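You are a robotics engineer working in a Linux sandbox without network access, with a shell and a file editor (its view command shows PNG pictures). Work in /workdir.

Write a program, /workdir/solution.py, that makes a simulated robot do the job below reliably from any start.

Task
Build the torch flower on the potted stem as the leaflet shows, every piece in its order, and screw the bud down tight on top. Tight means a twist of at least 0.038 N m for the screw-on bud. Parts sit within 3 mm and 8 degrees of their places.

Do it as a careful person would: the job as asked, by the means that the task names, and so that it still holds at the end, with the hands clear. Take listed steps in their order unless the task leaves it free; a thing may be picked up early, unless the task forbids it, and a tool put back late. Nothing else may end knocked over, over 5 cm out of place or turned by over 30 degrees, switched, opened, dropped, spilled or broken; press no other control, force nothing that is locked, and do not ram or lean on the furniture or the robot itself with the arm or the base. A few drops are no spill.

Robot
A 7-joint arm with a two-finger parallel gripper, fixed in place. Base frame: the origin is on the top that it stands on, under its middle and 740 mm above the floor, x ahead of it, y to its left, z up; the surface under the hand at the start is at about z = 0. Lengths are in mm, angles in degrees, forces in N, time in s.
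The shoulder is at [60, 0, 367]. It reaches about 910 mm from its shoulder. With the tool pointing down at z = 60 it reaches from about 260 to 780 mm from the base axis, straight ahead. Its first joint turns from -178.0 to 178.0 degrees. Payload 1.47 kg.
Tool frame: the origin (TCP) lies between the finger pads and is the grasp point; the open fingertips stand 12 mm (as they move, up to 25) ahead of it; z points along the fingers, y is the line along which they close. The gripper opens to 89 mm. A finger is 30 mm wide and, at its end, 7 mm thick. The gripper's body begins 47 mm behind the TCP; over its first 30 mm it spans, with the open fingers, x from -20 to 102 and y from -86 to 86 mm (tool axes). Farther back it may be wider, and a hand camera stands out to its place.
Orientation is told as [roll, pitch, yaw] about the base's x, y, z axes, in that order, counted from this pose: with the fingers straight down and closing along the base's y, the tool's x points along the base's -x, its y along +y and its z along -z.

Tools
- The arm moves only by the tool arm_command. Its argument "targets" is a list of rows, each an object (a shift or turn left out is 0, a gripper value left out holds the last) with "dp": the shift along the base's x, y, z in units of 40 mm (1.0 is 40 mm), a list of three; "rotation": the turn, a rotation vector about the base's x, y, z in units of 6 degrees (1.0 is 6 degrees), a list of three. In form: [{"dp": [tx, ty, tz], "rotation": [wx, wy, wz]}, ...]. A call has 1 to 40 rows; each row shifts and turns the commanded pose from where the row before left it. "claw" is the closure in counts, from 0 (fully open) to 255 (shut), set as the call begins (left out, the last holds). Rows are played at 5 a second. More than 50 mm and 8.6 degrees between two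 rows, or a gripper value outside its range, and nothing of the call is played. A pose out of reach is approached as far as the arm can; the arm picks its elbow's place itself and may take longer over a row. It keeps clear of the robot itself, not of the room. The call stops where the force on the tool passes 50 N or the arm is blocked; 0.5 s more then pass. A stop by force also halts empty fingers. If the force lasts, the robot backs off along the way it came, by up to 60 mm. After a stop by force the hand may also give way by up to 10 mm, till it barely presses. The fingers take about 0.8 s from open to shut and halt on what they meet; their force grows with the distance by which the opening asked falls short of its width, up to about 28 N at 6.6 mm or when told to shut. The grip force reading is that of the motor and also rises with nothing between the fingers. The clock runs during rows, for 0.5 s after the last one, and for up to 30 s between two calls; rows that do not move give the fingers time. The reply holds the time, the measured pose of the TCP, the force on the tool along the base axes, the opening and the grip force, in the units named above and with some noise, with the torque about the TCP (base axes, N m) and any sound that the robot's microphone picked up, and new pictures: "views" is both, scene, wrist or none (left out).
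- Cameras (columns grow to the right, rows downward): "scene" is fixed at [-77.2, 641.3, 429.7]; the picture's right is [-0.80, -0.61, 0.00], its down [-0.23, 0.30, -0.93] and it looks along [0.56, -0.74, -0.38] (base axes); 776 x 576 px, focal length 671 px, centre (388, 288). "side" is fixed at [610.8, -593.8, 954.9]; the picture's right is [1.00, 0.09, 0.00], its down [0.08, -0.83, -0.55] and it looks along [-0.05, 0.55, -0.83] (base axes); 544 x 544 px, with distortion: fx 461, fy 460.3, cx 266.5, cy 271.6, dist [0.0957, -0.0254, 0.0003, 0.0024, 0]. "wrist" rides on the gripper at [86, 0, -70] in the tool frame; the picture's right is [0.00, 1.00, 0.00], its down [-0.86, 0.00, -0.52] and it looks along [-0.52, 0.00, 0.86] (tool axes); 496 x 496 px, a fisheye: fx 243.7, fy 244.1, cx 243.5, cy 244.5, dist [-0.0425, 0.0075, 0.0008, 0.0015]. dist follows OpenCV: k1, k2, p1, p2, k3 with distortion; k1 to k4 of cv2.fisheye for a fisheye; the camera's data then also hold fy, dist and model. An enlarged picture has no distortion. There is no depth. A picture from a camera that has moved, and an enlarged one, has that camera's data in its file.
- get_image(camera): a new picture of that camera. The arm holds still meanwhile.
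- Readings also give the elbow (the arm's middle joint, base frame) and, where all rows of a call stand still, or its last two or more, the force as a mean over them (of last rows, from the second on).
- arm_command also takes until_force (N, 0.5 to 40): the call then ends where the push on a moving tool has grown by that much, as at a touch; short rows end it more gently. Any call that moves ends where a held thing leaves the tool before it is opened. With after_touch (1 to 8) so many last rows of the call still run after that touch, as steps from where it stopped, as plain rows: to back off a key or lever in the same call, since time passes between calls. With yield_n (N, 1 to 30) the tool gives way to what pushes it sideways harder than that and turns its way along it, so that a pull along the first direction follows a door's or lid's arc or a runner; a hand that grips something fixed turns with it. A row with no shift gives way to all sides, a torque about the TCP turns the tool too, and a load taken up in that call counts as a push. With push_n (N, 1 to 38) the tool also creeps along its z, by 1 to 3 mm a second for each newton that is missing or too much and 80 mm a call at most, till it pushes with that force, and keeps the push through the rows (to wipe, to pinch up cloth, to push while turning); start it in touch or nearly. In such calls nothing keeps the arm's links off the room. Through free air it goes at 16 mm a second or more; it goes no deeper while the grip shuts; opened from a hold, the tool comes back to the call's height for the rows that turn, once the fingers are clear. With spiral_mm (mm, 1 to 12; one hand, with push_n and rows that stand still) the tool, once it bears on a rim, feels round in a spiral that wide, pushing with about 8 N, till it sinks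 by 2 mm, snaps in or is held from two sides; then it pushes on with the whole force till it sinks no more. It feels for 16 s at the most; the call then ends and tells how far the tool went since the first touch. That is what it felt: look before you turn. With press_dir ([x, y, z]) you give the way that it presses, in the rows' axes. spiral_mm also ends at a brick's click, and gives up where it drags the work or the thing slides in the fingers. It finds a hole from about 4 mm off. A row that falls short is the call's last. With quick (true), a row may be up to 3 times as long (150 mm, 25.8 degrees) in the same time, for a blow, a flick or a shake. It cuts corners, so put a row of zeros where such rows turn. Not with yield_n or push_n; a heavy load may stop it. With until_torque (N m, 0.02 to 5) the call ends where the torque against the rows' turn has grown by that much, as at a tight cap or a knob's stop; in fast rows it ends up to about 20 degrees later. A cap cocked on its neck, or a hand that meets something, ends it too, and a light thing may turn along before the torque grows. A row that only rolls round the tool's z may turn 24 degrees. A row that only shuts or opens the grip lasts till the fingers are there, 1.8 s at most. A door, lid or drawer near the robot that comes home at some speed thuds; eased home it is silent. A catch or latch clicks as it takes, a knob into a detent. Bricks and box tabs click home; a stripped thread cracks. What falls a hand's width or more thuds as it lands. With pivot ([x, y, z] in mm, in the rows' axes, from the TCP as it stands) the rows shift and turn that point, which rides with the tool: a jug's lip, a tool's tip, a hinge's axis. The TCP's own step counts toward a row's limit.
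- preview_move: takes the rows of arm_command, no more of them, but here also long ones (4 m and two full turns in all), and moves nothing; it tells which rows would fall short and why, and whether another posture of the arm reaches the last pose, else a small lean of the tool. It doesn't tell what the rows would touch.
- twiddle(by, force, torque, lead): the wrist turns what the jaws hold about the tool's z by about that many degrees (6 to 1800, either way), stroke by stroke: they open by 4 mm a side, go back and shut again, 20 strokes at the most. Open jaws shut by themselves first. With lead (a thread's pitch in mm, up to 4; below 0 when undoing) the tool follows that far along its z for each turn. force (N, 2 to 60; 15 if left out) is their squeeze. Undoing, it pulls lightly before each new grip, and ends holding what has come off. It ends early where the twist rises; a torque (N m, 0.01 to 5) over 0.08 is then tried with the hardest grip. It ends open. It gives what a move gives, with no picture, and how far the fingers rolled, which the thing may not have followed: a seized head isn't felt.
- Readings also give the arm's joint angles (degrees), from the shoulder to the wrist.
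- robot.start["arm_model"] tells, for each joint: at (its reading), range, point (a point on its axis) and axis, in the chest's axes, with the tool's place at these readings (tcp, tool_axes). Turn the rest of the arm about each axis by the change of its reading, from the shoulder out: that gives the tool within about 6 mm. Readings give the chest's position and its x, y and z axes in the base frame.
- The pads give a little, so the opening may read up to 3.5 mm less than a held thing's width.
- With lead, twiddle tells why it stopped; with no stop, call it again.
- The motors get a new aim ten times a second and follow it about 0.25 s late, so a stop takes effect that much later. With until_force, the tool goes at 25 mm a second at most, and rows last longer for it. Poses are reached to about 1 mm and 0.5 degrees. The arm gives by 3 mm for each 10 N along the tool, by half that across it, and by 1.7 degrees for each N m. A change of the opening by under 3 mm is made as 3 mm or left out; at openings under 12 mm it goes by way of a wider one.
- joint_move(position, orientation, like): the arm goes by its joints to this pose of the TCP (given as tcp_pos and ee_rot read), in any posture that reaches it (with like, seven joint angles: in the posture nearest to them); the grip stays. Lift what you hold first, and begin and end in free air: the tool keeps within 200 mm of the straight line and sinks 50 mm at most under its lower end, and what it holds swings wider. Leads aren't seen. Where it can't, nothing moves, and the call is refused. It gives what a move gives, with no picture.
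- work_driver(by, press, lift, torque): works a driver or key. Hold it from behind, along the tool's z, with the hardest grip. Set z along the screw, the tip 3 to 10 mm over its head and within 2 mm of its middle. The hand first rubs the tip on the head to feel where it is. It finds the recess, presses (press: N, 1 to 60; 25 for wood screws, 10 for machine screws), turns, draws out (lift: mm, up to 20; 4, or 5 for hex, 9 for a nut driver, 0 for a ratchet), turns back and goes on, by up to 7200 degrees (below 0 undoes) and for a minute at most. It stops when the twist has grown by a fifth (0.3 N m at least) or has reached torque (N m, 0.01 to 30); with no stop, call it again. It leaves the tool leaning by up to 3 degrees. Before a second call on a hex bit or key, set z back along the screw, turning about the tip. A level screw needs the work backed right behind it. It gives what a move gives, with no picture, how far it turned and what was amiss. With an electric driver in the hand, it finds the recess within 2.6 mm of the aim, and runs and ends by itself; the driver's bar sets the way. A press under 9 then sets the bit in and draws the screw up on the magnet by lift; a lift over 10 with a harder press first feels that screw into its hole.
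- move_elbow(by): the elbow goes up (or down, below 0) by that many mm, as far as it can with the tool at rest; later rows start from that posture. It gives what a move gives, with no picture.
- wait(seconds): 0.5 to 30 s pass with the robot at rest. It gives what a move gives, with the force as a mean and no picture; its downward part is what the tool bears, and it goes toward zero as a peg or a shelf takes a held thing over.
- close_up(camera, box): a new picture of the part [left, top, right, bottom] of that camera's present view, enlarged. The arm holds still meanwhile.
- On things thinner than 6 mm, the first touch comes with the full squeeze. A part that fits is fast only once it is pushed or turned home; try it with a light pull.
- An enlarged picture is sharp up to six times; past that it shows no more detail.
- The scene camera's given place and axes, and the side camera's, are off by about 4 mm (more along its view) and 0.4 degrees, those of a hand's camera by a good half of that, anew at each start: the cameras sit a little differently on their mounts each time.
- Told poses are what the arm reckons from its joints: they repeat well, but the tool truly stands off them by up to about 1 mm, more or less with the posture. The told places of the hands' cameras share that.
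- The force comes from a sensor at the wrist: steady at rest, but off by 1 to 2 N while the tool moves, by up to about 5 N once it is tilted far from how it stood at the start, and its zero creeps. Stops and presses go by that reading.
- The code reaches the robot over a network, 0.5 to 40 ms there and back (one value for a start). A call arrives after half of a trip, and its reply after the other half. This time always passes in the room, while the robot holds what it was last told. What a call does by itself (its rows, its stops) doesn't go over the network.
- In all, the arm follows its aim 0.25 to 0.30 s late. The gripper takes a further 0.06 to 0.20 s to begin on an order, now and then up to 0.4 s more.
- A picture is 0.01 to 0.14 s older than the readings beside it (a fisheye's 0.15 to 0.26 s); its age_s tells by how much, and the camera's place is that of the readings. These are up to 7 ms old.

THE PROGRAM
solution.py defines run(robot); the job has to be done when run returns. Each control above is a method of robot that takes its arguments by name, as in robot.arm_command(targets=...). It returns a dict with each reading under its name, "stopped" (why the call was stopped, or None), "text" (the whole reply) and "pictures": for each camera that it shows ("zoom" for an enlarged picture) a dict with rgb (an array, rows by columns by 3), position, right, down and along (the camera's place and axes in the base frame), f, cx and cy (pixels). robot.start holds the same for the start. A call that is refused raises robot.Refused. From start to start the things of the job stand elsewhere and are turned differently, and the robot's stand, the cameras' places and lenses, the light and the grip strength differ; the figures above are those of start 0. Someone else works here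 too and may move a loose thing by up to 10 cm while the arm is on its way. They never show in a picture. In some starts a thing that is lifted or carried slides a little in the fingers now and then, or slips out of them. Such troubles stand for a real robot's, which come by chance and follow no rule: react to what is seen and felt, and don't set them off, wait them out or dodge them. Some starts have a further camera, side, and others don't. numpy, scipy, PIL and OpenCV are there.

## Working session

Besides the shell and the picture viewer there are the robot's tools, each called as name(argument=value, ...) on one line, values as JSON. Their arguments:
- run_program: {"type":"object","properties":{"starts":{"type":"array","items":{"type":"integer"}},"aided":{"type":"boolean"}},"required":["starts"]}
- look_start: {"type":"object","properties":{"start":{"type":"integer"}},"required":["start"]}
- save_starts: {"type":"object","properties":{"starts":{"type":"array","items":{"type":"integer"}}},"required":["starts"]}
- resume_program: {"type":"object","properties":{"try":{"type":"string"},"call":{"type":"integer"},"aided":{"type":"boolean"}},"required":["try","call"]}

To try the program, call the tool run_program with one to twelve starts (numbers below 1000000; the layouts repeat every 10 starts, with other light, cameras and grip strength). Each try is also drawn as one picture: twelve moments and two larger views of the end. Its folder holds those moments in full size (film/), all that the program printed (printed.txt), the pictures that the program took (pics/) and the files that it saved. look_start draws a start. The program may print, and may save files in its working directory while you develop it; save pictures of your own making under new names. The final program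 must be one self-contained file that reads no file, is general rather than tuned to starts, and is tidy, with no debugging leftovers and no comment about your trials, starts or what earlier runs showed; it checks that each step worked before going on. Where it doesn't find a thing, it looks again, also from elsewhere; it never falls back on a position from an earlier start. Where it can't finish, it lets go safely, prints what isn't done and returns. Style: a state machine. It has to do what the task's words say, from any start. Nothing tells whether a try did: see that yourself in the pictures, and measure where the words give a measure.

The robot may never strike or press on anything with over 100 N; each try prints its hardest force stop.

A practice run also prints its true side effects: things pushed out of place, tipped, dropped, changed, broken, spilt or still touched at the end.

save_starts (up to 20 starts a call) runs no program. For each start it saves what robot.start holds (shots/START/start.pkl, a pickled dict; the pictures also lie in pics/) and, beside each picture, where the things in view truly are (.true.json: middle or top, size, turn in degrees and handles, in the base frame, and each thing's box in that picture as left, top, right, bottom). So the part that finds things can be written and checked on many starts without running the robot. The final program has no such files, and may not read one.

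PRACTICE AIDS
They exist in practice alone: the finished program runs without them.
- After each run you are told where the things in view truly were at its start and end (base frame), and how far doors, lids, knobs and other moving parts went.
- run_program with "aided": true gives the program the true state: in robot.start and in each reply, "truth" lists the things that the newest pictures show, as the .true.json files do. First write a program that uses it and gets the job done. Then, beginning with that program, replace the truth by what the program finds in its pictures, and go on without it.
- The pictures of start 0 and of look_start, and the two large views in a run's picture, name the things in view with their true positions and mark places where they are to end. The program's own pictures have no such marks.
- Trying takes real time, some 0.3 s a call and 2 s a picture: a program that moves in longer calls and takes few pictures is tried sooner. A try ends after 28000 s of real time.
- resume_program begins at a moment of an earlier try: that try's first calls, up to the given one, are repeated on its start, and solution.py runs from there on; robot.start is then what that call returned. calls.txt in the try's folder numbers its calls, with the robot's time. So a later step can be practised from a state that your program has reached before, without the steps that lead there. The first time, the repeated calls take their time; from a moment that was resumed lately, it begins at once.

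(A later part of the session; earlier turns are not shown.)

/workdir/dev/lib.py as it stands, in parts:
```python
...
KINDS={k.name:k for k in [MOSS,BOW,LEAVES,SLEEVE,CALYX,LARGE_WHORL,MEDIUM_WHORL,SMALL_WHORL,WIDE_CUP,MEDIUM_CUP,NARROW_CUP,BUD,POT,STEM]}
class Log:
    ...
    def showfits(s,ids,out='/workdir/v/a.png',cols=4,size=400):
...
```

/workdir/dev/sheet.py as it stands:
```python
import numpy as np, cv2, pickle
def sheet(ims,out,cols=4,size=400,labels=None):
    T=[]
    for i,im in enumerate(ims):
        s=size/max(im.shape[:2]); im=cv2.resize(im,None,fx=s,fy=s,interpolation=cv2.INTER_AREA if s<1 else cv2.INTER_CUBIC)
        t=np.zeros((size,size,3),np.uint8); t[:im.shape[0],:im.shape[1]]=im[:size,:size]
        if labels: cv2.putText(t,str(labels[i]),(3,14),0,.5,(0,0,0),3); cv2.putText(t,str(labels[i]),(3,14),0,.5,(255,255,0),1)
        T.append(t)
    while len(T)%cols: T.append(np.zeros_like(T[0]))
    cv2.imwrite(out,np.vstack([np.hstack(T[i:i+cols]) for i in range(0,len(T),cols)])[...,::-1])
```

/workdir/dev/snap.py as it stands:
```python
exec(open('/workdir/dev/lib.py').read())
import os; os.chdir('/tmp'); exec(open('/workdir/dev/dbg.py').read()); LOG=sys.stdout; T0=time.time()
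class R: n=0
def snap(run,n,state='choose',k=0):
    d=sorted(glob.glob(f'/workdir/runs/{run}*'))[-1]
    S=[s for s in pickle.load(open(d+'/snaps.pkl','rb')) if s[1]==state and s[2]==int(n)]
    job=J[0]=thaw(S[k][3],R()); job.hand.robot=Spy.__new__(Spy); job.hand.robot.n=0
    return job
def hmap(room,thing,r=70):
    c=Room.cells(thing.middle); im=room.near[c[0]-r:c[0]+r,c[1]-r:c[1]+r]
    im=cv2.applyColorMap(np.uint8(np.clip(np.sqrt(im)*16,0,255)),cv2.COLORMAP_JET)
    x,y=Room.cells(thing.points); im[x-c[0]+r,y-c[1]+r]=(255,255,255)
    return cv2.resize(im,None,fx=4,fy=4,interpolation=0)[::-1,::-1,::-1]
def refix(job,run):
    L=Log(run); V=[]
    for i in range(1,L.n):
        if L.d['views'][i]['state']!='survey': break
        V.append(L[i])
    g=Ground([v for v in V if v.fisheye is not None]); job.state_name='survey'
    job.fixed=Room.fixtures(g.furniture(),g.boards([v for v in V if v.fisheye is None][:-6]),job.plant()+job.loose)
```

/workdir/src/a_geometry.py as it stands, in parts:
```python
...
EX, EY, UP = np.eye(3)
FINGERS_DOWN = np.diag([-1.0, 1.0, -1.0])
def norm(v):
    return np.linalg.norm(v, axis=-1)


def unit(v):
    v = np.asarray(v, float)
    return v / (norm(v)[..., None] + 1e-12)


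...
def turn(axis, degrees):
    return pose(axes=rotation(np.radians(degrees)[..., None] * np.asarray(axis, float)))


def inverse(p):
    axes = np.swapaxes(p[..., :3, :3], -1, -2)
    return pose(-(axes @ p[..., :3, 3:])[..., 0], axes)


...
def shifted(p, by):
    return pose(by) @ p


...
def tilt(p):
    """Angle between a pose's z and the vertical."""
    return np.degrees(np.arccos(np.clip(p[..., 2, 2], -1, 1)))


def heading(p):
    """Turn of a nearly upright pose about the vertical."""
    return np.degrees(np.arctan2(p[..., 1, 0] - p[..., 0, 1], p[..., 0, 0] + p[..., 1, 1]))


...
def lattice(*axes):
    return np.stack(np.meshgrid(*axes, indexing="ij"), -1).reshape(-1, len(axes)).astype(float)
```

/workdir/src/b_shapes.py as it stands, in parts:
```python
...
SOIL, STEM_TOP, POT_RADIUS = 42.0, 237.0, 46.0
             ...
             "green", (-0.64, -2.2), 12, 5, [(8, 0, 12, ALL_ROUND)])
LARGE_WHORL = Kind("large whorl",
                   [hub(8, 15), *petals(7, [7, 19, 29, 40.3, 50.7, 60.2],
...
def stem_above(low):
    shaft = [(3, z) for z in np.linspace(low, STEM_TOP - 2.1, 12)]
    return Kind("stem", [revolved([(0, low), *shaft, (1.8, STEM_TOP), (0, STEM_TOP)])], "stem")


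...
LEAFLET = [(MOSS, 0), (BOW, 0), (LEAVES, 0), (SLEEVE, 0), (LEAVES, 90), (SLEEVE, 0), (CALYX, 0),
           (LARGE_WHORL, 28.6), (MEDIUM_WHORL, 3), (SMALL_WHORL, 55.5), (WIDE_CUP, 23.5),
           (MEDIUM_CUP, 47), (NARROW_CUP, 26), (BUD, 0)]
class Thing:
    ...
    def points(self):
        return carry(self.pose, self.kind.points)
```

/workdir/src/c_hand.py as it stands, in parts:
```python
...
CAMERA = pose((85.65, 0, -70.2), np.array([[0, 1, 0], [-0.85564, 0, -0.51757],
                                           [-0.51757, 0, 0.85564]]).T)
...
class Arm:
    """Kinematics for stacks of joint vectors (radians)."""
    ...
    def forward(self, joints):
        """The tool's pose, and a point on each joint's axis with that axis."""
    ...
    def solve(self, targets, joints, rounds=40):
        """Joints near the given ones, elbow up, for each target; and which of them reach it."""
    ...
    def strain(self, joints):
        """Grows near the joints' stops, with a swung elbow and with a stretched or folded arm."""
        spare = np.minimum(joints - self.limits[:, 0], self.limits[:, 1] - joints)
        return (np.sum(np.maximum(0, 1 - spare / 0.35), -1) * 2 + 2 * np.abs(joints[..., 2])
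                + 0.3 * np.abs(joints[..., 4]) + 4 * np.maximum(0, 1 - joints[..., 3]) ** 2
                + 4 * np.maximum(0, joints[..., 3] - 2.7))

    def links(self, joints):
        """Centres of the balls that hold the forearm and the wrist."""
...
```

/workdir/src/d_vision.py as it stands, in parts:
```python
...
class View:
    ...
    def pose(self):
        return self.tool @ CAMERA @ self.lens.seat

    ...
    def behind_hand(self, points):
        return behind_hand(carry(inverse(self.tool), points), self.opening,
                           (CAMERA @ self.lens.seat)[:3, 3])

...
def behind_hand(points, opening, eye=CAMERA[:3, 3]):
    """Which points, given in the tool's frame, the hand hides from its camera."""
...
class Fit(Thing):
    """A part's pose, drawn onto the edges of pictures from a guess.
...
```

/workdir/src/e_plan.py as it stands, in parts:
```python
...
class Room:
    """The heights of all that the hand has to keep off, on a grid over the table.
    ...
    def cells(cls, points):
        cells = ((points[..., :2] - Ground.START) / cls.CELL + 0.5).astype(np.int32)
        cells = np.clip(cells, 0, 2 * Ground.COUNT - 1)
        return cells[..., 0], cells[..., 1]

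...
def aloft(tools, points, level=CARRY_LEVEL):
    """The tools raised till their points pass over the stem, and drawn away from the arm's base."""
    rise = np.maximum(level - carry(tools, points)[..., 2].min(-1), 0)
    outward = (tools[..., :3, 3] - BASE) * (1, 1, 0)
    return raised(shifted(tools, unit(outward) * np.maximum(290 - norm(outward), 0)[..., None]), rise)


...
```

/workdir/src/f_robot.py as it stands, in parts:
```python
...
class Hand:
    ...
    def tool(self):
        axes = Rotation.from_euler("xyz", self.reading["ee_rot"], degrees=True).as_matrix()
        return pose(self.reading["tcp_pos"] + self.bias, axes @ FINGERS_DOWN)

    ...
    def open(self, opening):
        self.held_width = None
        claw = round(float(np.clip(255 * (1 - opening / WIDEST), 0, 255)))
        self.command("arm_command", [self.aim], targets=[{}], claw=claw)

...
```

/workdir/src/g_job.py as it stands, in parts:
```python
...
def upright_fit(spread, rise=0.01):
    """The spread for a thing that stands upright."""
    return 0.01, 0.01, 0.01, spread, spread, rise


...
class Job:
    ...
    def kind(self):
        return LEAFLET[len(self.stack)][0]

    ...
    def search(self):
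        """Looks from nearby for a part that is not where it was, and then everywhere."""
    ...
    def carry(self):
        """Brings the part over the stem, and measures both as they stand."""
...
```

```bash
cd /workdir && grep "stem 0\.\|stem 1\." runs/031_start77/log.txt | grep -v sleeve | cut -c1-100; cat > /tmp/t.py <<'E'
exec(open('/workdir/dev/lib.py').read())
L=Log('031_start77'); KINDS['stem']=stem_above(226)
ids=[i for i,f in enumerate(L.fits) if f['kind']=='stem' and f['n']==13 and f['state']=='carry']; print(ids)
L.showfits(ids[:4],cols=4,size=320)
arm=Arm(L.d['arm']); j=np.radians([44,18,-2,95,-16,106,56]); print(arm.links(j)); print(arm.forward(j)[1])
E
python /tmp/t.py
```

```text
  fit#4 stem 0.92 moved [-0.1, 0.1, 0.0] 0.0deg err[0.6, 0.3]
  fit#5 stem 0.91 moved [0.0, 0.0, 0.0] 0.0deg err[0.6, 0.2]
  fit#6 stem 0.94 moved [0.0, 0.1, -0.0] 0.0deg err[0.6, 0.3]
  fit#169 stem 0.94 moved [-0.7, 0.1, -0.2] 0.0deg err[-0.0, 0.3]
  fit#173 stem 0.93 moved [0.5, 0.6, -0.1] 0.0deg err[0.4, 0.8]
  fit#179 stem 0.93 moved [0.2, -0.7, 0.1] 0.0deg err[0.6, 0.1]
  fit#199 stem 0.94 moved [-0.3, 0.6, 0.1] 0.0deg err[0.2, 0.6]
  fit#204 stem 0.84 moved [0.2, -0.0, -0.2] 0.0deg err[0.4, 0.6]
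  fit#208 stem 0.95 moved [-0.2, -0.3, -0.3] 0.0deg err[0.3, 0.3]
  fit#213 stem 0.92 moved [0.8, 0.2, 0.0] 0.0deg err[1.1, 0.5]
  fit#217 stem 0.88 moved [-0.6, 0.3, -0.1] 0.0deg err[0.5, 0.8]
  fit#221 stem 0.91 moved [-0.1, -0.3, -0.2] 0.0deg err[0.4, 0.5]
  fit#225 stem 0.90 moved [-0.0, 0.2, -0.2] 0.0deg err[0.4, 0.8]
  fit#229 stem 0.89 moved [0.4, -0.5, -0.2] 0.0deg err[0.8, 0.3]
  fit#233 stem 0.82 moved [0.3, 0.3, -0.2] 0.0deg err[1.1, 0.6]
  fit#241 stem 0.87 moved [-0.4, 0.0, -0.2] 0.0deg err[0.8, 0.6]
  fit#245 stem 0.96 moved [-0.9, -3.8, -0.1] 0.0deg err[-0.2, -3.1]
  fit#262 stem 0.83 moved [-2.9, -0.6, -0.0] 0.0deg err[-3.1, -3.7]
  fit#279 stem 0.00 moved [0.0, 0.0, 0.0] 0.0deg err[-3.1, -3.7]
  fit#291 stem 0.00 moved [0.0, 0.0, 0.0] 0.0deg err[0.6, 0.6]
  fit#303 stem 0.98 moved [-0.0, -0.2, 0.0] 0.0deg err[0.5, 0.1]
  fit#320 stem 0.00 moved [0.0, 0.0, 0.0] 0.0deg err[0.5, 0.1]
[245, 262, 279, 291, 303, 320]
[[162.34  96.21 629.56]
 [205.14 134.74 619.16]
 [247.95 173.27 608.75]
 [290.75 211.8  598.34]
 [333.55 250.33 587.93]
 [376.36 288.86 577.53]
 [419.16 327.39 567.12]
 [456.06 336.85 489.17]
 [466.98 361.44 518.77]
 [443.07 344.41 542.94]
 [437.61 332.12 528.14]]
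[[ 60.     0.   367.1 ]
 [ 60.     0.   367.1 ]
 [125.14  62.94 645.82]
 [162.34  96.21 629.56]
 [419.16 327.39 567.12]
 [419.16 327.39 567.12]
 [440.99 302.93 448.31]]
```

View /workdir/v/a.png

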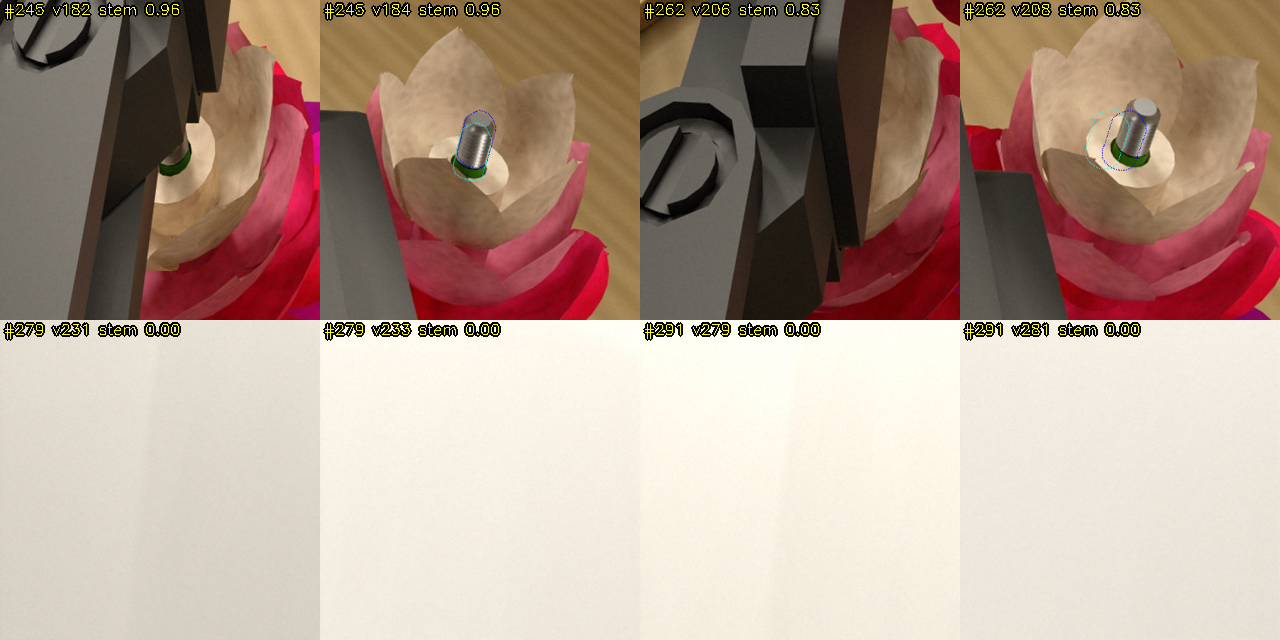

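```bash
cd /workdir && ls runs/031_start77/film | head -20; ls shots/7/pics; python - <<'E'
import sys; sys.path.insert(0,'dev')
from sheet import sheet
import cv2,glob
ims=[cv2.imread(f)[...,::-1] for s in range(10) for f in sorted(glob.glob(f'shots/{s}/pics/*scene.png'))]
sheet(ims,'v/a.png',4,380,[str(s) for s in range(10)])
E
```

```text
00_0s.png
01_36s.png
02_114s.png
03_160s.png
04_233s.png
05_326s.png
06_512s.png
07_701s.png
08_865s.png
09_1011s.png
10_1247s.png
11_1430s.png
000_scene.json
000_scene.png
000_scene.true.json
000_side.json
000_side.png
000_side.true.json
000_wrist.json
000_wrist.png
000_wrist.true.json
```

View /workdir/v/a.png

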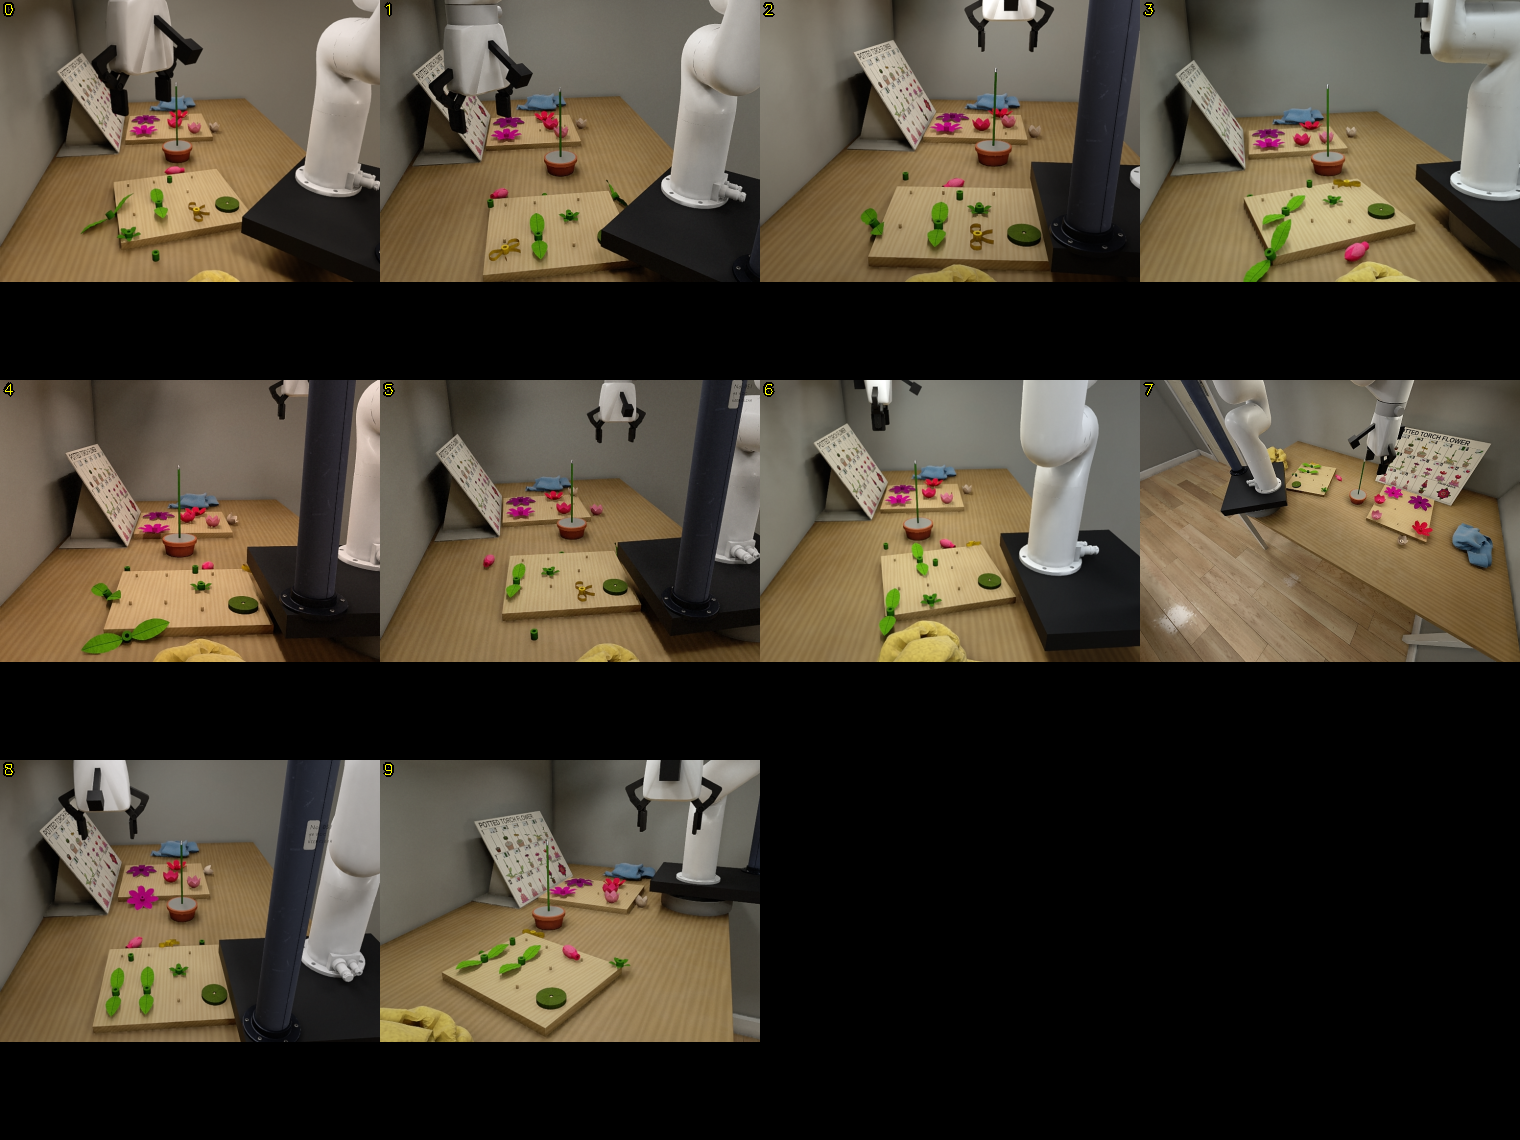

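```bash
cd /workdir && python - <<'E'
import sys; sys.path.insert(0,'dev')
from sheet import sheet
import cv2,glob,json
fs=[f for s in range(10) for f in sorted(glob.glob(f'shots/{s}/pics/*side.png'))]
sheet([cv2.imread(f)[...,::-1] for f in fs],'v/a.png',3,440,fs)
for s in range(10):
    T={}
    for f in glob.glob(f'shots/{s}/pics/*.true.json'):
        d=json.load(open(f)); d=d if isinstance(d,list) else d.get('things',d)
        for t in d: T[t['name']]=t
    print(s,[(k,t.get('centre'),t.get('yaw'),t.get('size')) for k,t in T.items() if 'leaflet' in k or 'shelf' in k or 'desk' in k])
E
grep -h "blocked (" runs/0[12]*/log.txt runs/03*/log.txt | cut -c1-220; grep -l "blocked (" runs/*/log.txt
```

```text
0 []
1 []
2 []
3 []
4 []
5 []
6 []
7 []
8 []
9 []
   c378 507s arm_c {'targets': 2} [511.5, -309.0, 449.8] F [-0.1, -1.4, -1.6] T 0.13 w 16.0 [61, -32, -70, 112, 116, -35, -11] ! stopped in row 2: the arm was blocked (hand on something outside); the commanded pose is no
   c379 508s joint {'position': [320.5, -126.3, 295.9], 'like': [13.5, -8.3, 0.0, 146.2, 132.1, -56.0, -53.4]} [505.7, -300.8, 443.7] F [0.7, -1.1, -0.5] T 0.08 w 16.0 [62, -32, -70, 112, 117, -38, -13] ! the arm was blo
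   c380 509s arm_c {'targets': 2} [503.0, -298.3, 440.7] F [0.3, -2.0, 2.5] T 0.15 w 16.0 [62, -33, -70, 112, 118, -39, -14] ! stopped in row 2: the arm was blocked (hand on something outside); the commanded pose is now 
   c381 510s joint {'position': [320.5, -126.3, 295.9], 'like': [13.5, -8.3, 0.0, 146.2, 132.1, -56.0, -53.4]} [495.4, -290.8, 435.6] F [-0.4, -2.1, -0.6] T 0.18 w 16.0 [62, -34, -69, 112, 118, -41, -16] ! the arm was bl
   c383 513s joint {'position': [320.5, -126.3, 295.9], 'like': [13.5, -8.3, 0.0, 146.2, 132.1, -56.0, -53.4]} [481.1, -263.7, 422.6] F [0.7, -1.1, -0.9] T 0.06 w 16.0 [63, -34, -68, 112, 124, -47, -23] ! the arm was blo
   c384 514s arm_c {'targets': 2} [476.5, -261.9, 421.1] F [0.4, -1.6, -0.9] T 0.11 w 16.0 [63, -34, -68, 113, 124, -48, -24] ! stopped in row 2: the arm was blocked (hand on something outside); the commanded pose is now
   c386 516s arm_c {'targets': 3} [465.2, -250.5, 415.6] F [0.5, -1.1, -0.1] T 0.07 w 16.0 [64, -34, -68, 112, 126, -52, -28] ! stopped in row 3: the arm was blocked (hand on something outside); the commanded pose is now
   c388 518s arm_c {'targets': 2} [448.2, -239.9, 409.3] F [0.8, -0.8, 0.0] T 0.03 w 16.0 [66, -34, -68, 112, 129, -56, -32] ! stopped in row 2: the arm was blocked (hand on something outside); the commanded pose is now 
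   c389 519s joint {'position': [320.5, -126.3, 295.9], 'like': [13.5, -8.3, 0.0, 146.2, 132.1, -56.0, -53.4]} [435.1, -228.7, 406.3] F [0.4, -0.7, -0.2] T 0.03 w 16.0 [66, -32, -68, 111, 132, -60, -36] ! the arm was blo
   c390 520s arm_c {'targets': 2} [431.7, -228.0, 405.5] F [0.8, -0.7, -0.1] T 0.01 w 16.0 [66, -32, -68, 111, 132, -60, -36] ! stopped in row 2: the arm was blocked (hand on something outside); the commanded pose is now
   c392 522s arm_c {'targets': 3} [422.1, -221.8, 404.4] F [1.1, -0.4, 0.3] T -0.02 w 16.0 [67, -32, -68, 111, 133, -63, -37] ! stopped in row 3: the arm was blocked (hand on something outside); the commanded pose is now
   c393 523s joint {'position': [320.5, -126.3, 295.9], 'like': [13.5, -8.3, 0.0, 146.2, 132.1, -56.0, -53.4]} [420.0, -219.9, 403.8] F [0.6, -0.6, -1.6] T 0.0 w 16.0 [68, -32, -69, 111, 133, -64, -38] ! the arm was bloc
   c394 524s arm_c {'targets': 2} [415.4, -219.4, 403.4] F [1.1, -0.6, 0.5] T -0.01 w 16.0 [68, -32, -68, 111, 134, -65, -39] ! stopped in row 2: the arm was blocked (hand on something outside); the commanded pose is now
   c396 526s arm_c {'targets': 3} [406.0, -213.6, 402.5] F [0.9, -0.7, 0.3] T -0.01 w 16.0 [68, -32, -69, 111, 135, -67, -41] ! stopped in row 3: the arm was blocked (hand on something outside); the commanded pose is now
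   c398 529s arm_c {'targets': 2} [389.8, -190.7, 407.1] F [1.1, -0.1, 0.2] T -0.04 w 16.0 [67, -25, -68, 111, 140, -70, -51] ! stopped in row 2: the arm was blocked (hand on something outside); the commanded pose is now
   c221 245s joint {'position': [483.6, -230.9, 286.9], 'like': [-9.6, 41.5, -0.0, 77.0, -37.8, 111.5, 142.4]} [475.5, -237.6, 288.4] F [-0.1, 0.3, -0.1] T 0.03 w 23.1 [-12, 37, 1, 82, -36, 107, 136] ! the arm was blocke
   c222 246s arm_c {'targets': 6} [473.6, -236.3, 291.1] F [-0.1, 0.2, -0.2] T 0.02 w 23.1 [-12, 37, 0, 81, -35, 108, 135] ! stopped in row 2: the arm was blocked (hand on something outside); the commanded pose is now th
   c192 211s joint {'position': [421.6, 197.1, 344.6], 'like': [36.2, 20.6, 0.0, 89.1, -12.0, 108.7, 39.4]} [400.5, 209.6, 338.4] F [0.0, -0.4, -0.5] T -0.01 w 15.2 [44, 18, -2, 95, -16, 106, 56] ! the arm was blocked (f
runs/015_start23/log.txt
runs/029_start66/log.txt
runs/031_start77/log.txt
```

View /workdir/v/a.png

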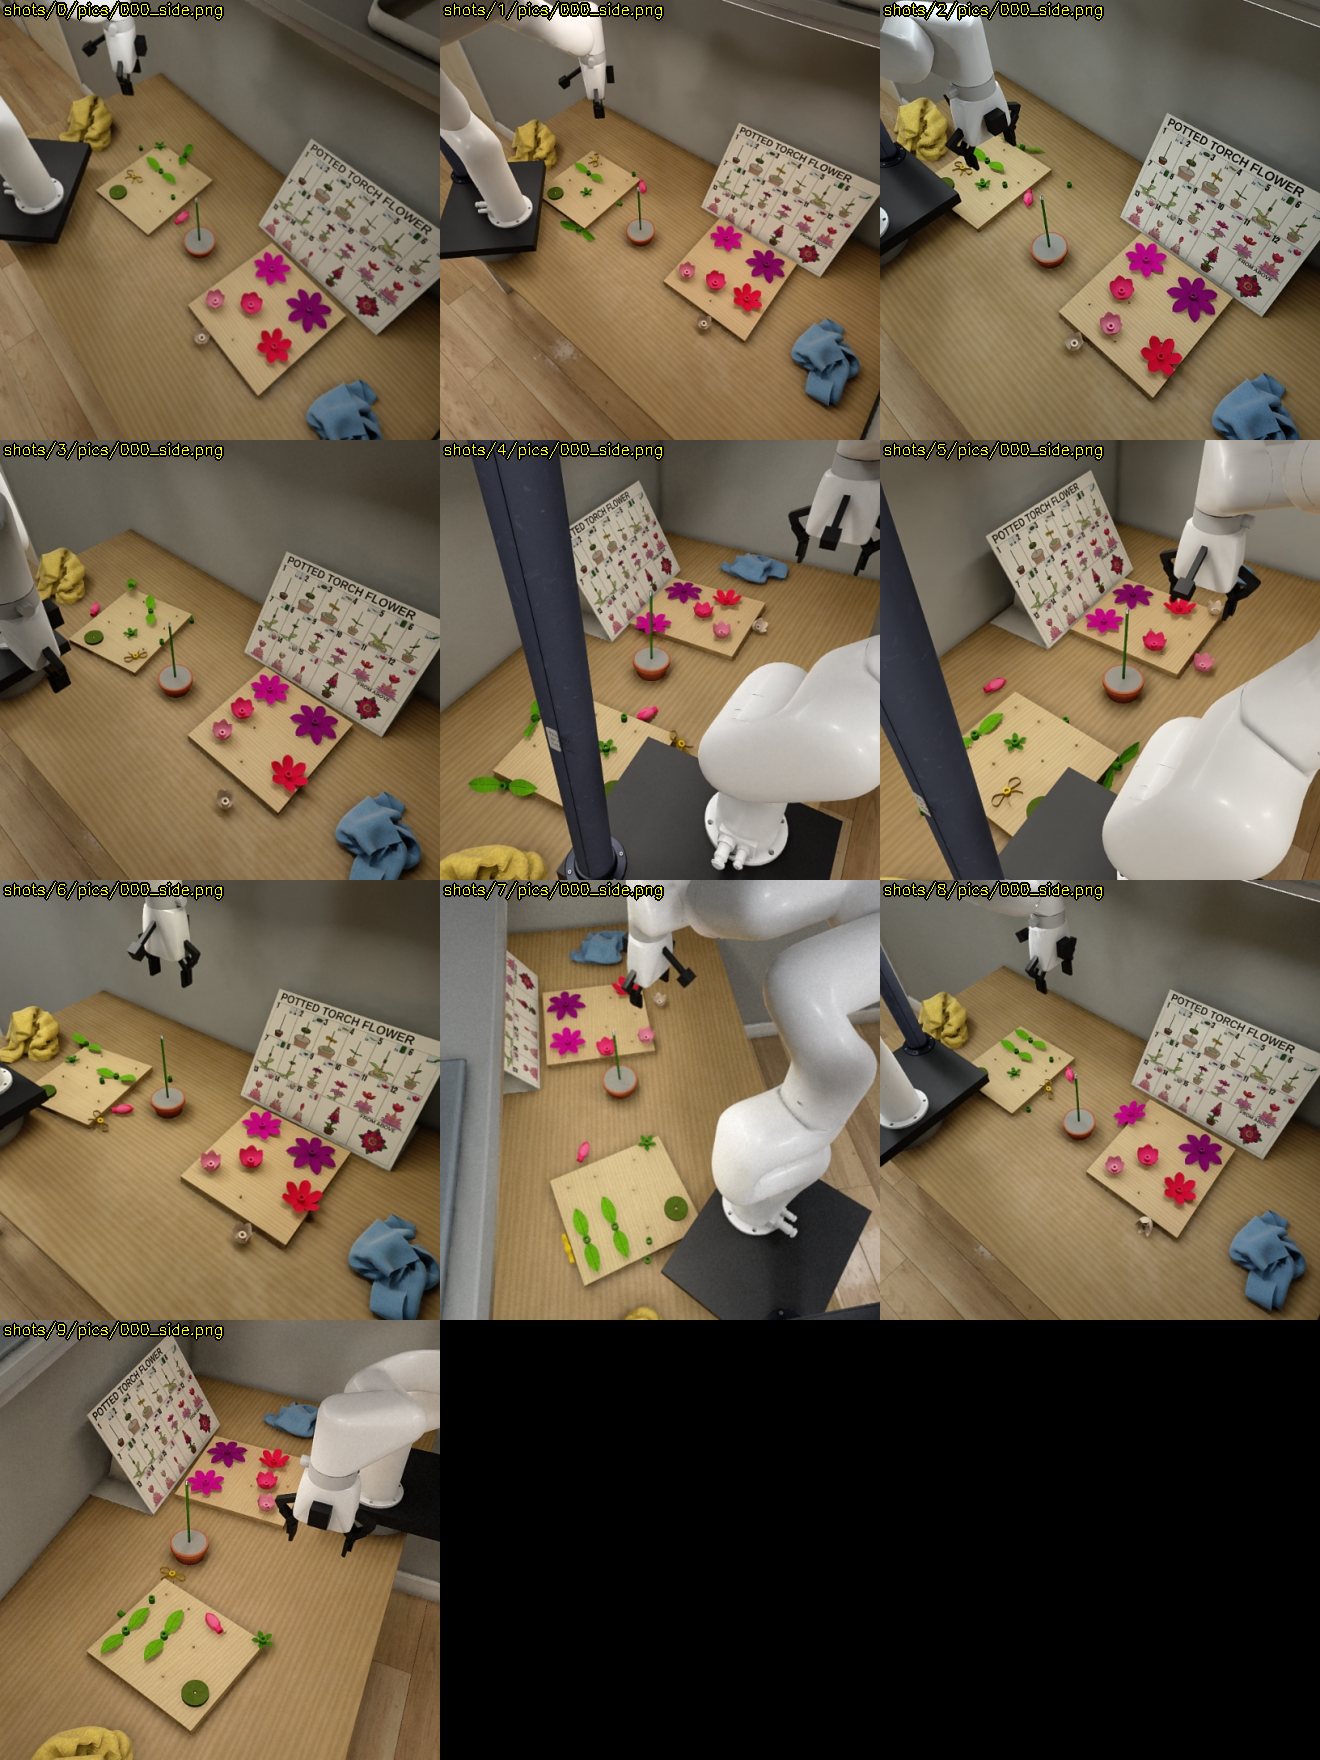

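```bash
cd /workdir && cat > /tmp/t.py <<'E'
exec(open('/workdir/dev/lib.py').read())
ims=[]
for s,run,yaw in ((0,'030_start60',-46),(7,'031_start77',-44),(8,'031_start78',0),(9,'030_start69',180)):
    L=Log(run); fx=cv2.imdecode(L.d['fixed'],-1); T=turn(UP,yaw)
    ws=[]
    for u in range(-100,700,50):
        P=carry(T,np.c_[np.full(500,u),np.arange(200,1200,2),np.zeros(500)]); h=fx[Room.cells(P)]; ws.append(200+2*int((h>=1000).argmax()))
    print(s,ws)
    wall=np.median(ws[:7])
    c=json.load(open(f'/workdir/shots/{s}/pics/000_side.json')); im=cv2.imread(f'/workdir/shots/{s}/pics/000_side.png')[...,::-1].copy()
    Rm=np.array([c['right'],c['down'],c['along']]); K=np.array([[c['f'],0,c['cx']],[0,c.get('fy',c['f']),c['cy']],[0,0,1]])
    def line(d,z,col):
        P=carry(T,np.c_[np.arange(-300,1000,15),np.full(87,wall-d),np.full(87,z)]); p=(P-c['position'])@Rm.T; p=p[(p[:,2]>50)&(norm(p[:,:2]/p[:,2:])<0.9)]
        if len(p):
            for q in cv2.projectPoints(p,np.zeros(3),np.zeros(3),K,np.array(c.get('dist',[0]*5),float))[0][:,0]: cv2.circle(im,(int(q[0]),int(q[1])),1,col,-1)
    line(0,0,(255,0,0))
    for d,z,col in ((200,600,(0,255,0)),(250,600,(0,255,255)),(300,600,(0,0,255)),(250,550,(255,255,0)),(250,650,(255,0,255))): line(d,z,col)
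    ims.append(im)
sheet(ims,'/workdir/v/a.png',2,544)
E
python /tmp/t.py
```

```text
0 [696, 698, 700, 702, 702, 706, 702, 708, 706, 708, 708, 708, 540, 530, 510, 512]
7 [704, 702, 702, 702, 702, 702, 698, 702, 700, 696, 696, 696, 530, 698, 512, 490]
8 [700, 700, 704, 700, 700, 704, 700, 700, 700, 700, 708, 568, 556, 768, 512, 512]
9 [510, 510, 510, 530, 506, 506, 594, 730, 734, 722, 200, 200, 200, 200, 200, 200]
```

View /workdir/v/a.png

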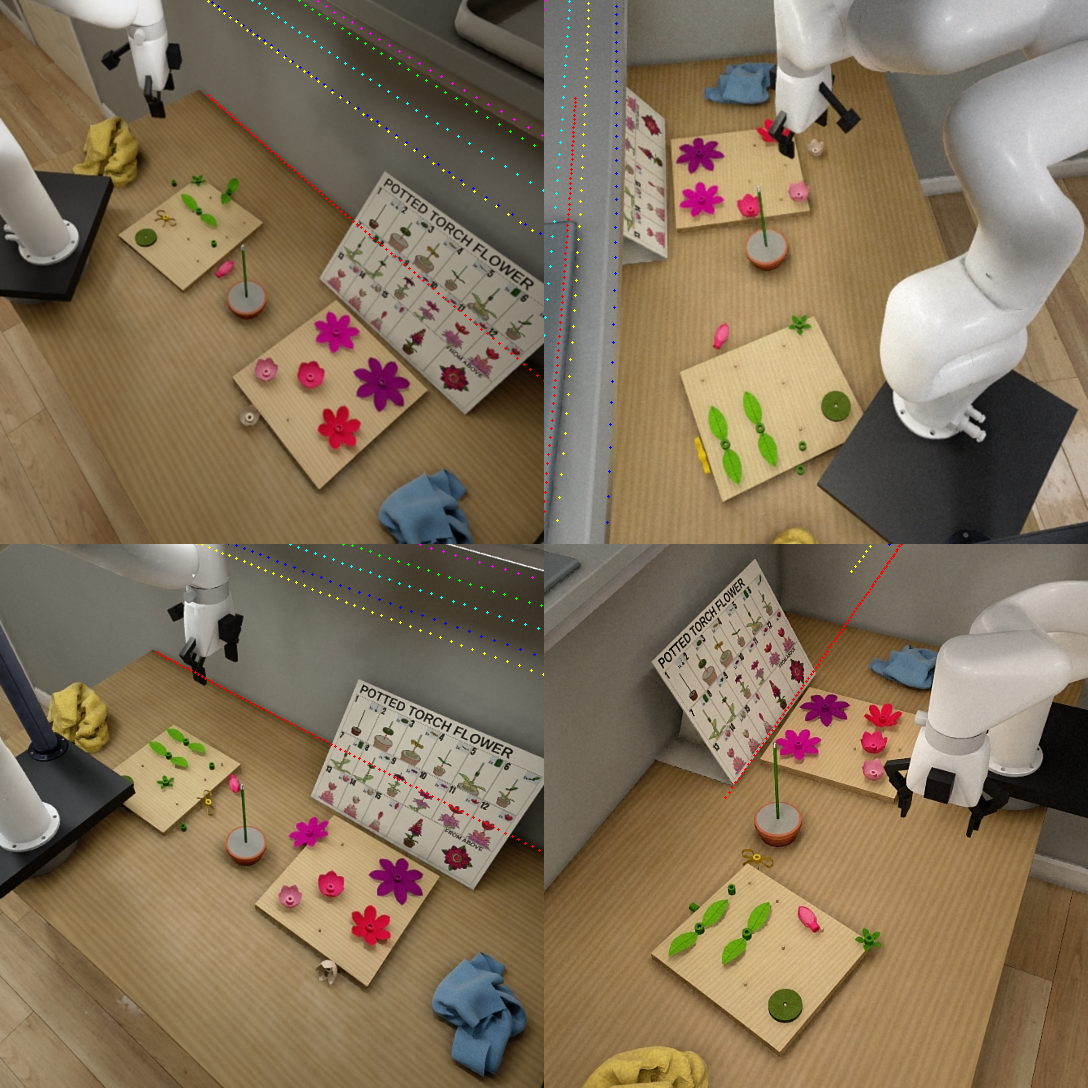

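```bash
cd /workdir && cat > /tmp/t.py <<'E'
exec(open('/workdir/dev/lib.py').read())
import re
import matplotlib
E
cat > /tmp/t.py <<'E'
exec(open('/workdir/dev/lib.py').read())
import re
arm=Arm(Log('031_start77').d['arm'])
# desk yaw from petal board
yaw={}
for s in range(10):
    for f in glob.glob(f'/workdir/shots/{s}/pics/*.true.json'):
        d=json.load(open(f)); d=d if isinstance(d,list) else list(d.values())[0]
        for t in d:
            if t['name']=='large whorl': yaw[s]=t['yaw']
print(yaw)
yaw.update({0:-46,6:-90,7:-44,8:0,9:180})
ims=[]
for s in range(10):
    im=np.full((400,400,3),255,np.uint8); n=turn(UP,yaw[s])[:3,1]
    for k in range(0,800,100): cv2.line(im,(k//2,0),(k//2,400),(220,220,220)); cv2.line(im,(0,400-k//2),(400,400-k//2),(220,220,220))
    B=[]
    for f in glob.glob(f'/workdir/runs/0[123]*_start*{s}/log.txt'):
        for l in open(f):
            m=re.search(r' w [\d.]+ (\[[-\d, ]+\])',l)
            if not m: continue
            j=np.radians(eval(m.group(1))); b=arm.links(j)[[4,5,6,7,8]]
            if 'blocked (' in l: B.append((b,l[l.index('blocked ('):][:30]))
            else:
                for p in b: cv2.circle(im,(int((700-p@n)/2),int(400-p[2]/2)),1,(0,0,200),-1)
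    for b,w in B:
        for p in b: cv2.circle(im,(int((700-p@n)/2),int(400-p[2]/2)),2,(255,0,0),-1)
    for b,w in B[:1]+B[-1:]: print(s,w,[(round(700-p@n),round(p[2])) for p in b])
    ims.append(im)
sheet(ims,'/workdir/v/a.png',5,300,[str(s) for s in range(10)])
E
python /tmp/t.py
```

```text
Traceback (most recent call last):
  File "/tmp/t.py", line 9, in <module>
    for t in d:
             ^
TypeError: 'float' object is not iterable
```

View /workdir/v/a.png

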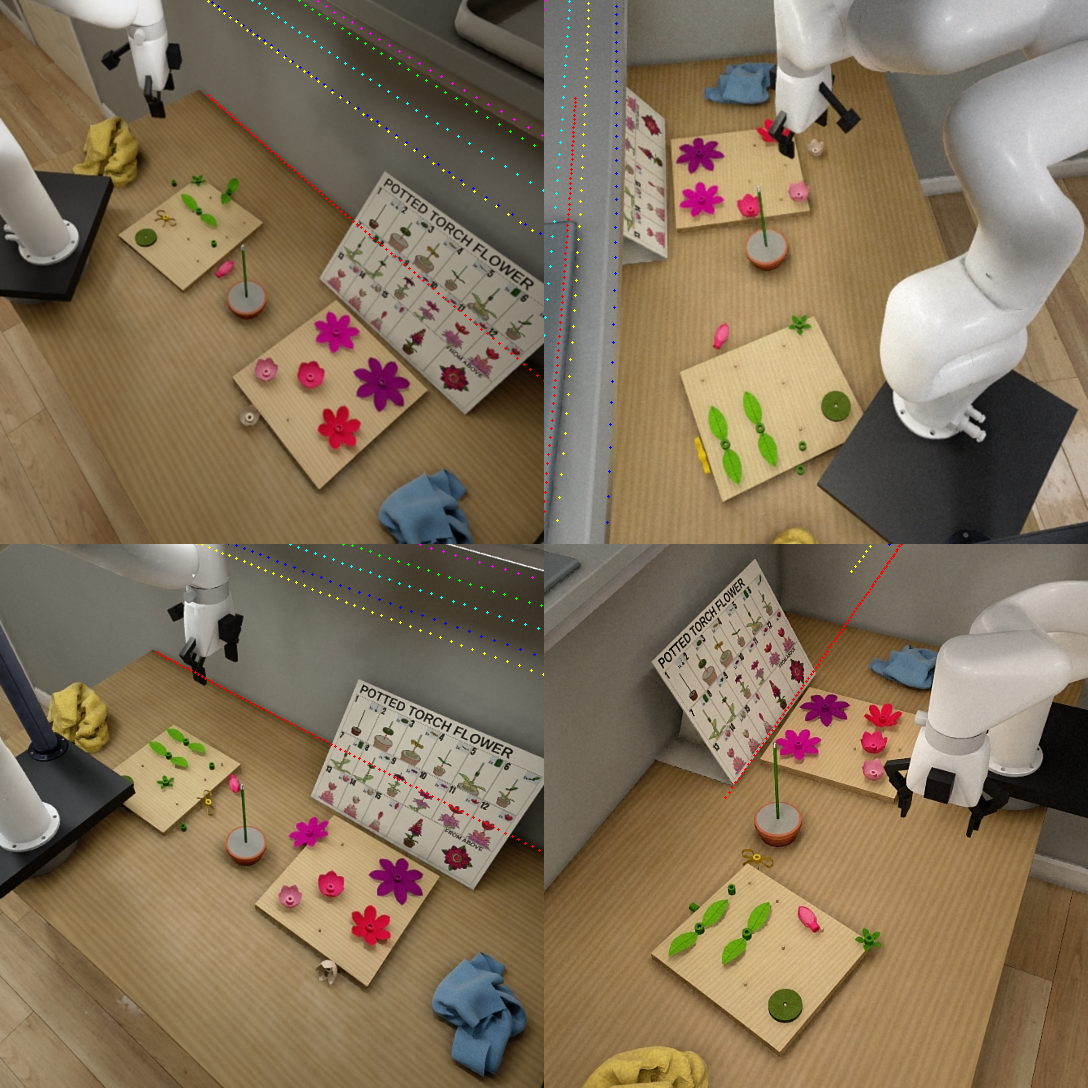

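```bash
cd /workdir && sed -i "s/d=json.load(open(f)); d=d if isinstance(d,list) else list(d.values())\[0\]/d=json.load(open(f)); d=d if isinstance(d,list) else [v for v in d.values() if isinstance(v,list)][0]/" /tmp/t.py && python /tmp/t.py
```

```text
{0: -46.0, 1: -45.0, 2: 0.0, 3: -90.0, 4: 0.0, 5: 0.0, 6: -90.0, 7: -44.0, 8: 0.0, 9: 180.0}
3 blocked (hand on something out [(433, 635), (375, 638), (317, 640), (337, 571), (367, 594)]
3 blocked (hand on something out [(403, 647), (344, 649), (286, 650), (351, 599), (359, 637)]
6 blocked (hand on something out [(206, 504), (151, 488), (95, 471), (74, 398), (45, 419)]
6 blocked (hand on something out [(206, 508), (150, 493), (95, 477), (75, 404), (46, 425)]
7 blocked (forearm on something  [(288, 588), (231, 578), (173, 567), (141, 489), (116, 519)]
7 blocked (forearm on something  [(288, 588), (231, 578), (173, 567), (141, 489), (116, 519)]
```

View /workdir/v/a.png

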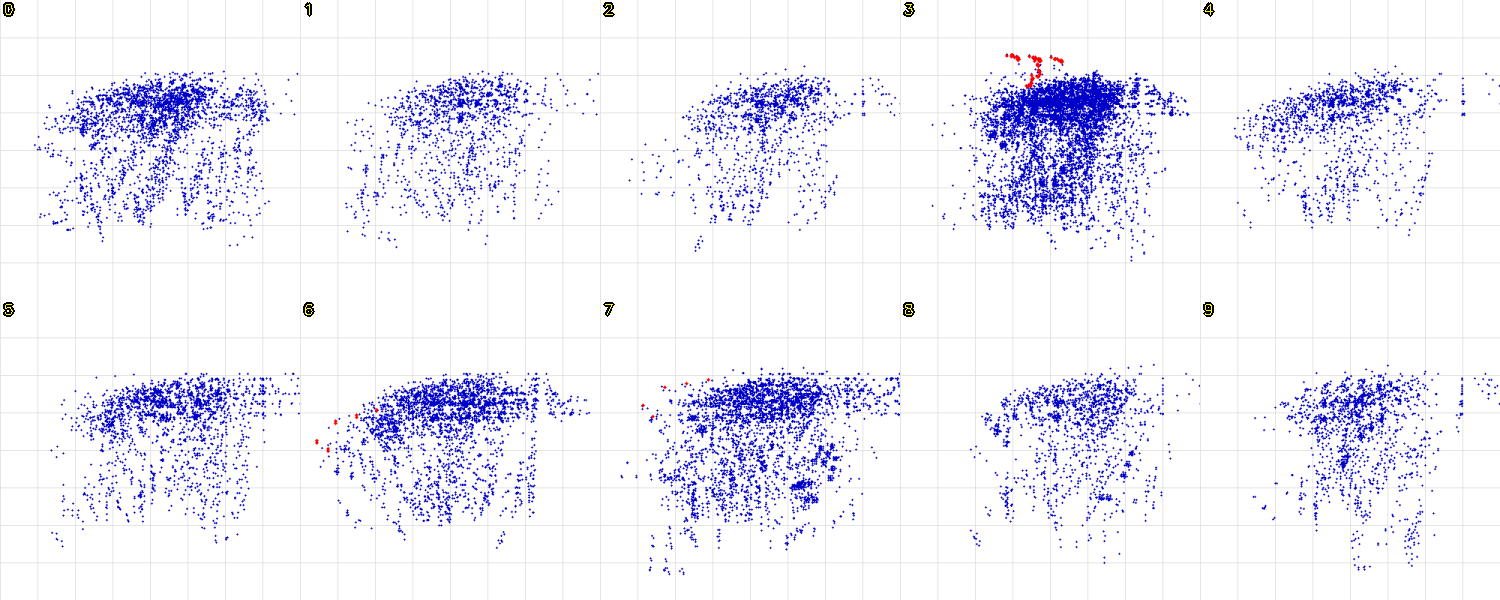

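```bash
cd /workdir && cat > dev/t44.py <<'E'
exec(open('/workdir/dev/snap.py').read())
for k in (0,2,3):
    job=snap('031_start77',13,'carry',k); self=job; tool=job.plan.home
    print('lean',180-tilt(tool),'back',heading(tool@pose(axes=FINGERS_DOWN)),np.degrees(job.plan.over_home).round(), job.held[:3,3])
    load, eye = carry(self.held, self.kind.points[::3]), CAMERA[:3, 3]
    shaft = self.pot[:3, 3] + lattice([-4, 4], [-4, 4], STEM_TOP - np.arange(0, 26, 5))
    for a in np.arange(-150,151,30):
        row=''
        for b in np.arange(-180,181,20):
            there=shifted(aloft(tool, np.concatenate([self.plan.jaws.skin, load])), a*tool[:3,1]+b*np.cross(tool[:3,1],UP))
            j,r=job.hand.arm.solve(there,job.plan.over_home); seen=carry(inverse(there),shaft)
            hid=behind_hand(seen,23.6).any() or (unit(seen - eye) @ unit(load - eye).T).max() > 0.9995
            row+=' x' if not r else ' .' if hid else f' {min(9,int(job.hand.arm.strain(j)))}'
        print(f'{a:5}',row)
E
python dev/t44.py
```

```text
lean 89.99999999999999 back -77.427220335699 [ -39.   50.    0.   82.   53.  124. -143.] [-29.1  -0.1  20.7]
 -150  . . . . . . . . . . . 0 0 0 0 0 0 x x
 -120  . . . . . . . . . . . . . . 0 0 1 x x
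  -90  . . . . . . . . . . . . . . 0 0 x x x
  -60  . . . . . . . . . . . . . . . . x x x
  -30  . . . . . . . . . . . . . . . x x x x
    0  . . . . . . . . . 0 0 . . . x x x x x
   30  . . . . . . . . . . . . . x x x x x x
   60  . . . . . . . . . . . . x x x x x x x
   90  . . . . . . . . . . . x x x x x x x x
  120  . . . . . . . . . x x x x x x x x x x
  150  . . . . . . . . x x x x x x x x x x x
lean 120.0 back 62.57277966430102 [ 14.  62.  -0.  84. -70. 138. 143.] [-30.9  -0.    6.1]
 -150  0 . . . . . . . . . . . x x x x x x x
 -120  0 . . . . . . . . . . . . . x x x x x
  -90  0 . . . . . . . . . . . . . . x x x x
  -60  0 . . . . . . . . . . . . . . . . x x
  -30  0 . . . . . . . . . . . . . . . . . x
    0  0 . . . . . . . . . . . . . . . . . .
   30  0 . . . . . . . . . . . . . . . . . .
   60  0 . . . . . . . . . . . . . . . . . .
   90  0 . . . . . . . . . . . . . . . . . .
  120  0 . . . . . . . . . . . . . . . . . .
  150  0 . . . . . . . . . . . . . . . . . .
lean 119.99999999999997 back 57.572779664301024 [ 14.  63.  -0.  83. -71. 139. 142.] [-30.8   0.1   6.3]
 -150  0 . . . . . . . . . x x x x x x x x x
 -120  0 . . . . . . . . . . . x x x x x x x
  -90  0 . . . . . . . . . . . . . x x x x x
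  -60  0 . . . . . . . . . . . . . . x x x x
  -30  0 . . . . . . . . . . . . . . . x x x
    0  0 . . . . . . . . . . . . . . . . x x
   30  0 . . . . . . . . . . . . . . . . . x
   60  0 . . . . . . . . . . . . . . . . . .
   90  0 . . . . . . . . . . . . . . . . . .
  120  0 . . . . . . . . . . . . . . . . . .
  150  0 . . . . . . . . . . . . . . . . . .
```

```bash
cd /workdir && cat > dev/t45.py <<'E'
exec(open('/workdir/dev/lib.py').read())
for r in sys.argv[1:]:
    L=Log(r); out=[]
    for f in L.fits:
        if f['kind']=='stem' and f['state']=='carry':
            level=SOIL+sum(k.rise for k,_ in LEAFLET[:f['n']]); K=stem_above(max(level+2,210)); V=[L[i] for i in f['views']]
            a=Fit(K,f['guess'],V,1.6,upright_fit(1,0.5)); d=norm(a.pose[:2,3]-f['pose'][:2,3])
            bad=max(Fit(K,shifted(f['pose'],s),V,1.6,upright_fit(1,0.5)).match for s in ((4,0,0),(0,4,0),(-4,0,0),(0,-4,0)))
            out.append(f"{f['n']}:{a.match*100:.0f}/{f['match']*100:.0f}/{bad*100:.0f}"+(f"(d{d:.1f})" if d>0.25 else ''))
    print(r[-2:],' '.join(out))
E
python dev/t45.py 031_start77 031_start76 031_start78 030_start60 030_start69 029_start65
```

```text
77 0:94/94/96 1:93/93/71 2:93/93/64 3:93/94/63 4:84/84/79 5:95/95/47 6:92/92/91 7:89/88/75 8:90/91/52 9:90/90/61 10:88/89/57 11:80/82/54 12:89/87/44 13:95/96/95(d3.5) 13:88/83/92(d4.2) 13:0/0/0 13:0/0/0 13:98/98/91 13:0/0/0
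76 0:93/93/62(d0.3) 1:88/88/64 2:90/90/59 3:91/91/77 4:82/62/76(d1.0) 5:94/93/67 6:93/94/93(d0.3) 7:88/89/69 8:86/85/68 9:80/73/49 10:78/78/55 11:80/77/59 12:92/91/36 13:90/80/91(d1.1)
78 0:95/95/68 1:93/93/66 2:93/93/46 3:93/93/62 4:86/73/81(d1.1) 5:93/92/80 6:95/95/45 7:90/89/81 8:90/90/45 9:89/89/66 10:86/88/46 11:86/84/54 12:95/95/48 13:90/95/82(d3.9)
60 0:94/94/72 1:87/87/55 2:92/92/69 3:94/93/64 4:78/79/62 5:94/94/61 6:79/81/74 7:91/91/67 8:88/88/47 9:85/86/43 10:82/82/51 11:83/86/38 12:87/88/44 13:91/81/76(d1.0)
69 0:77/74/70(d1.6) 0:91/90/46 1:90/90/69 2:91/91/50 3:92/93/66 4:86/87/77 5:94/94/83 6:88/88/69 7:89/89/62 8:88/87/70 9:89/88/79 10:84/85/61 11:78/77/42 12:88/89/68 13:88/87/78
65 0:93/93/63 1:89/89/50 2:90/90/62 3:91/91/78 4:92/92/64 5:93/93/62 6:92/92/61 7:83/68/69(d2.1) 8:85/84/36(d0.3) 9:83/81/52 10:85/84/57 11:86/83/65 12:92/92/54 13:93/88/81(d2.3)
```

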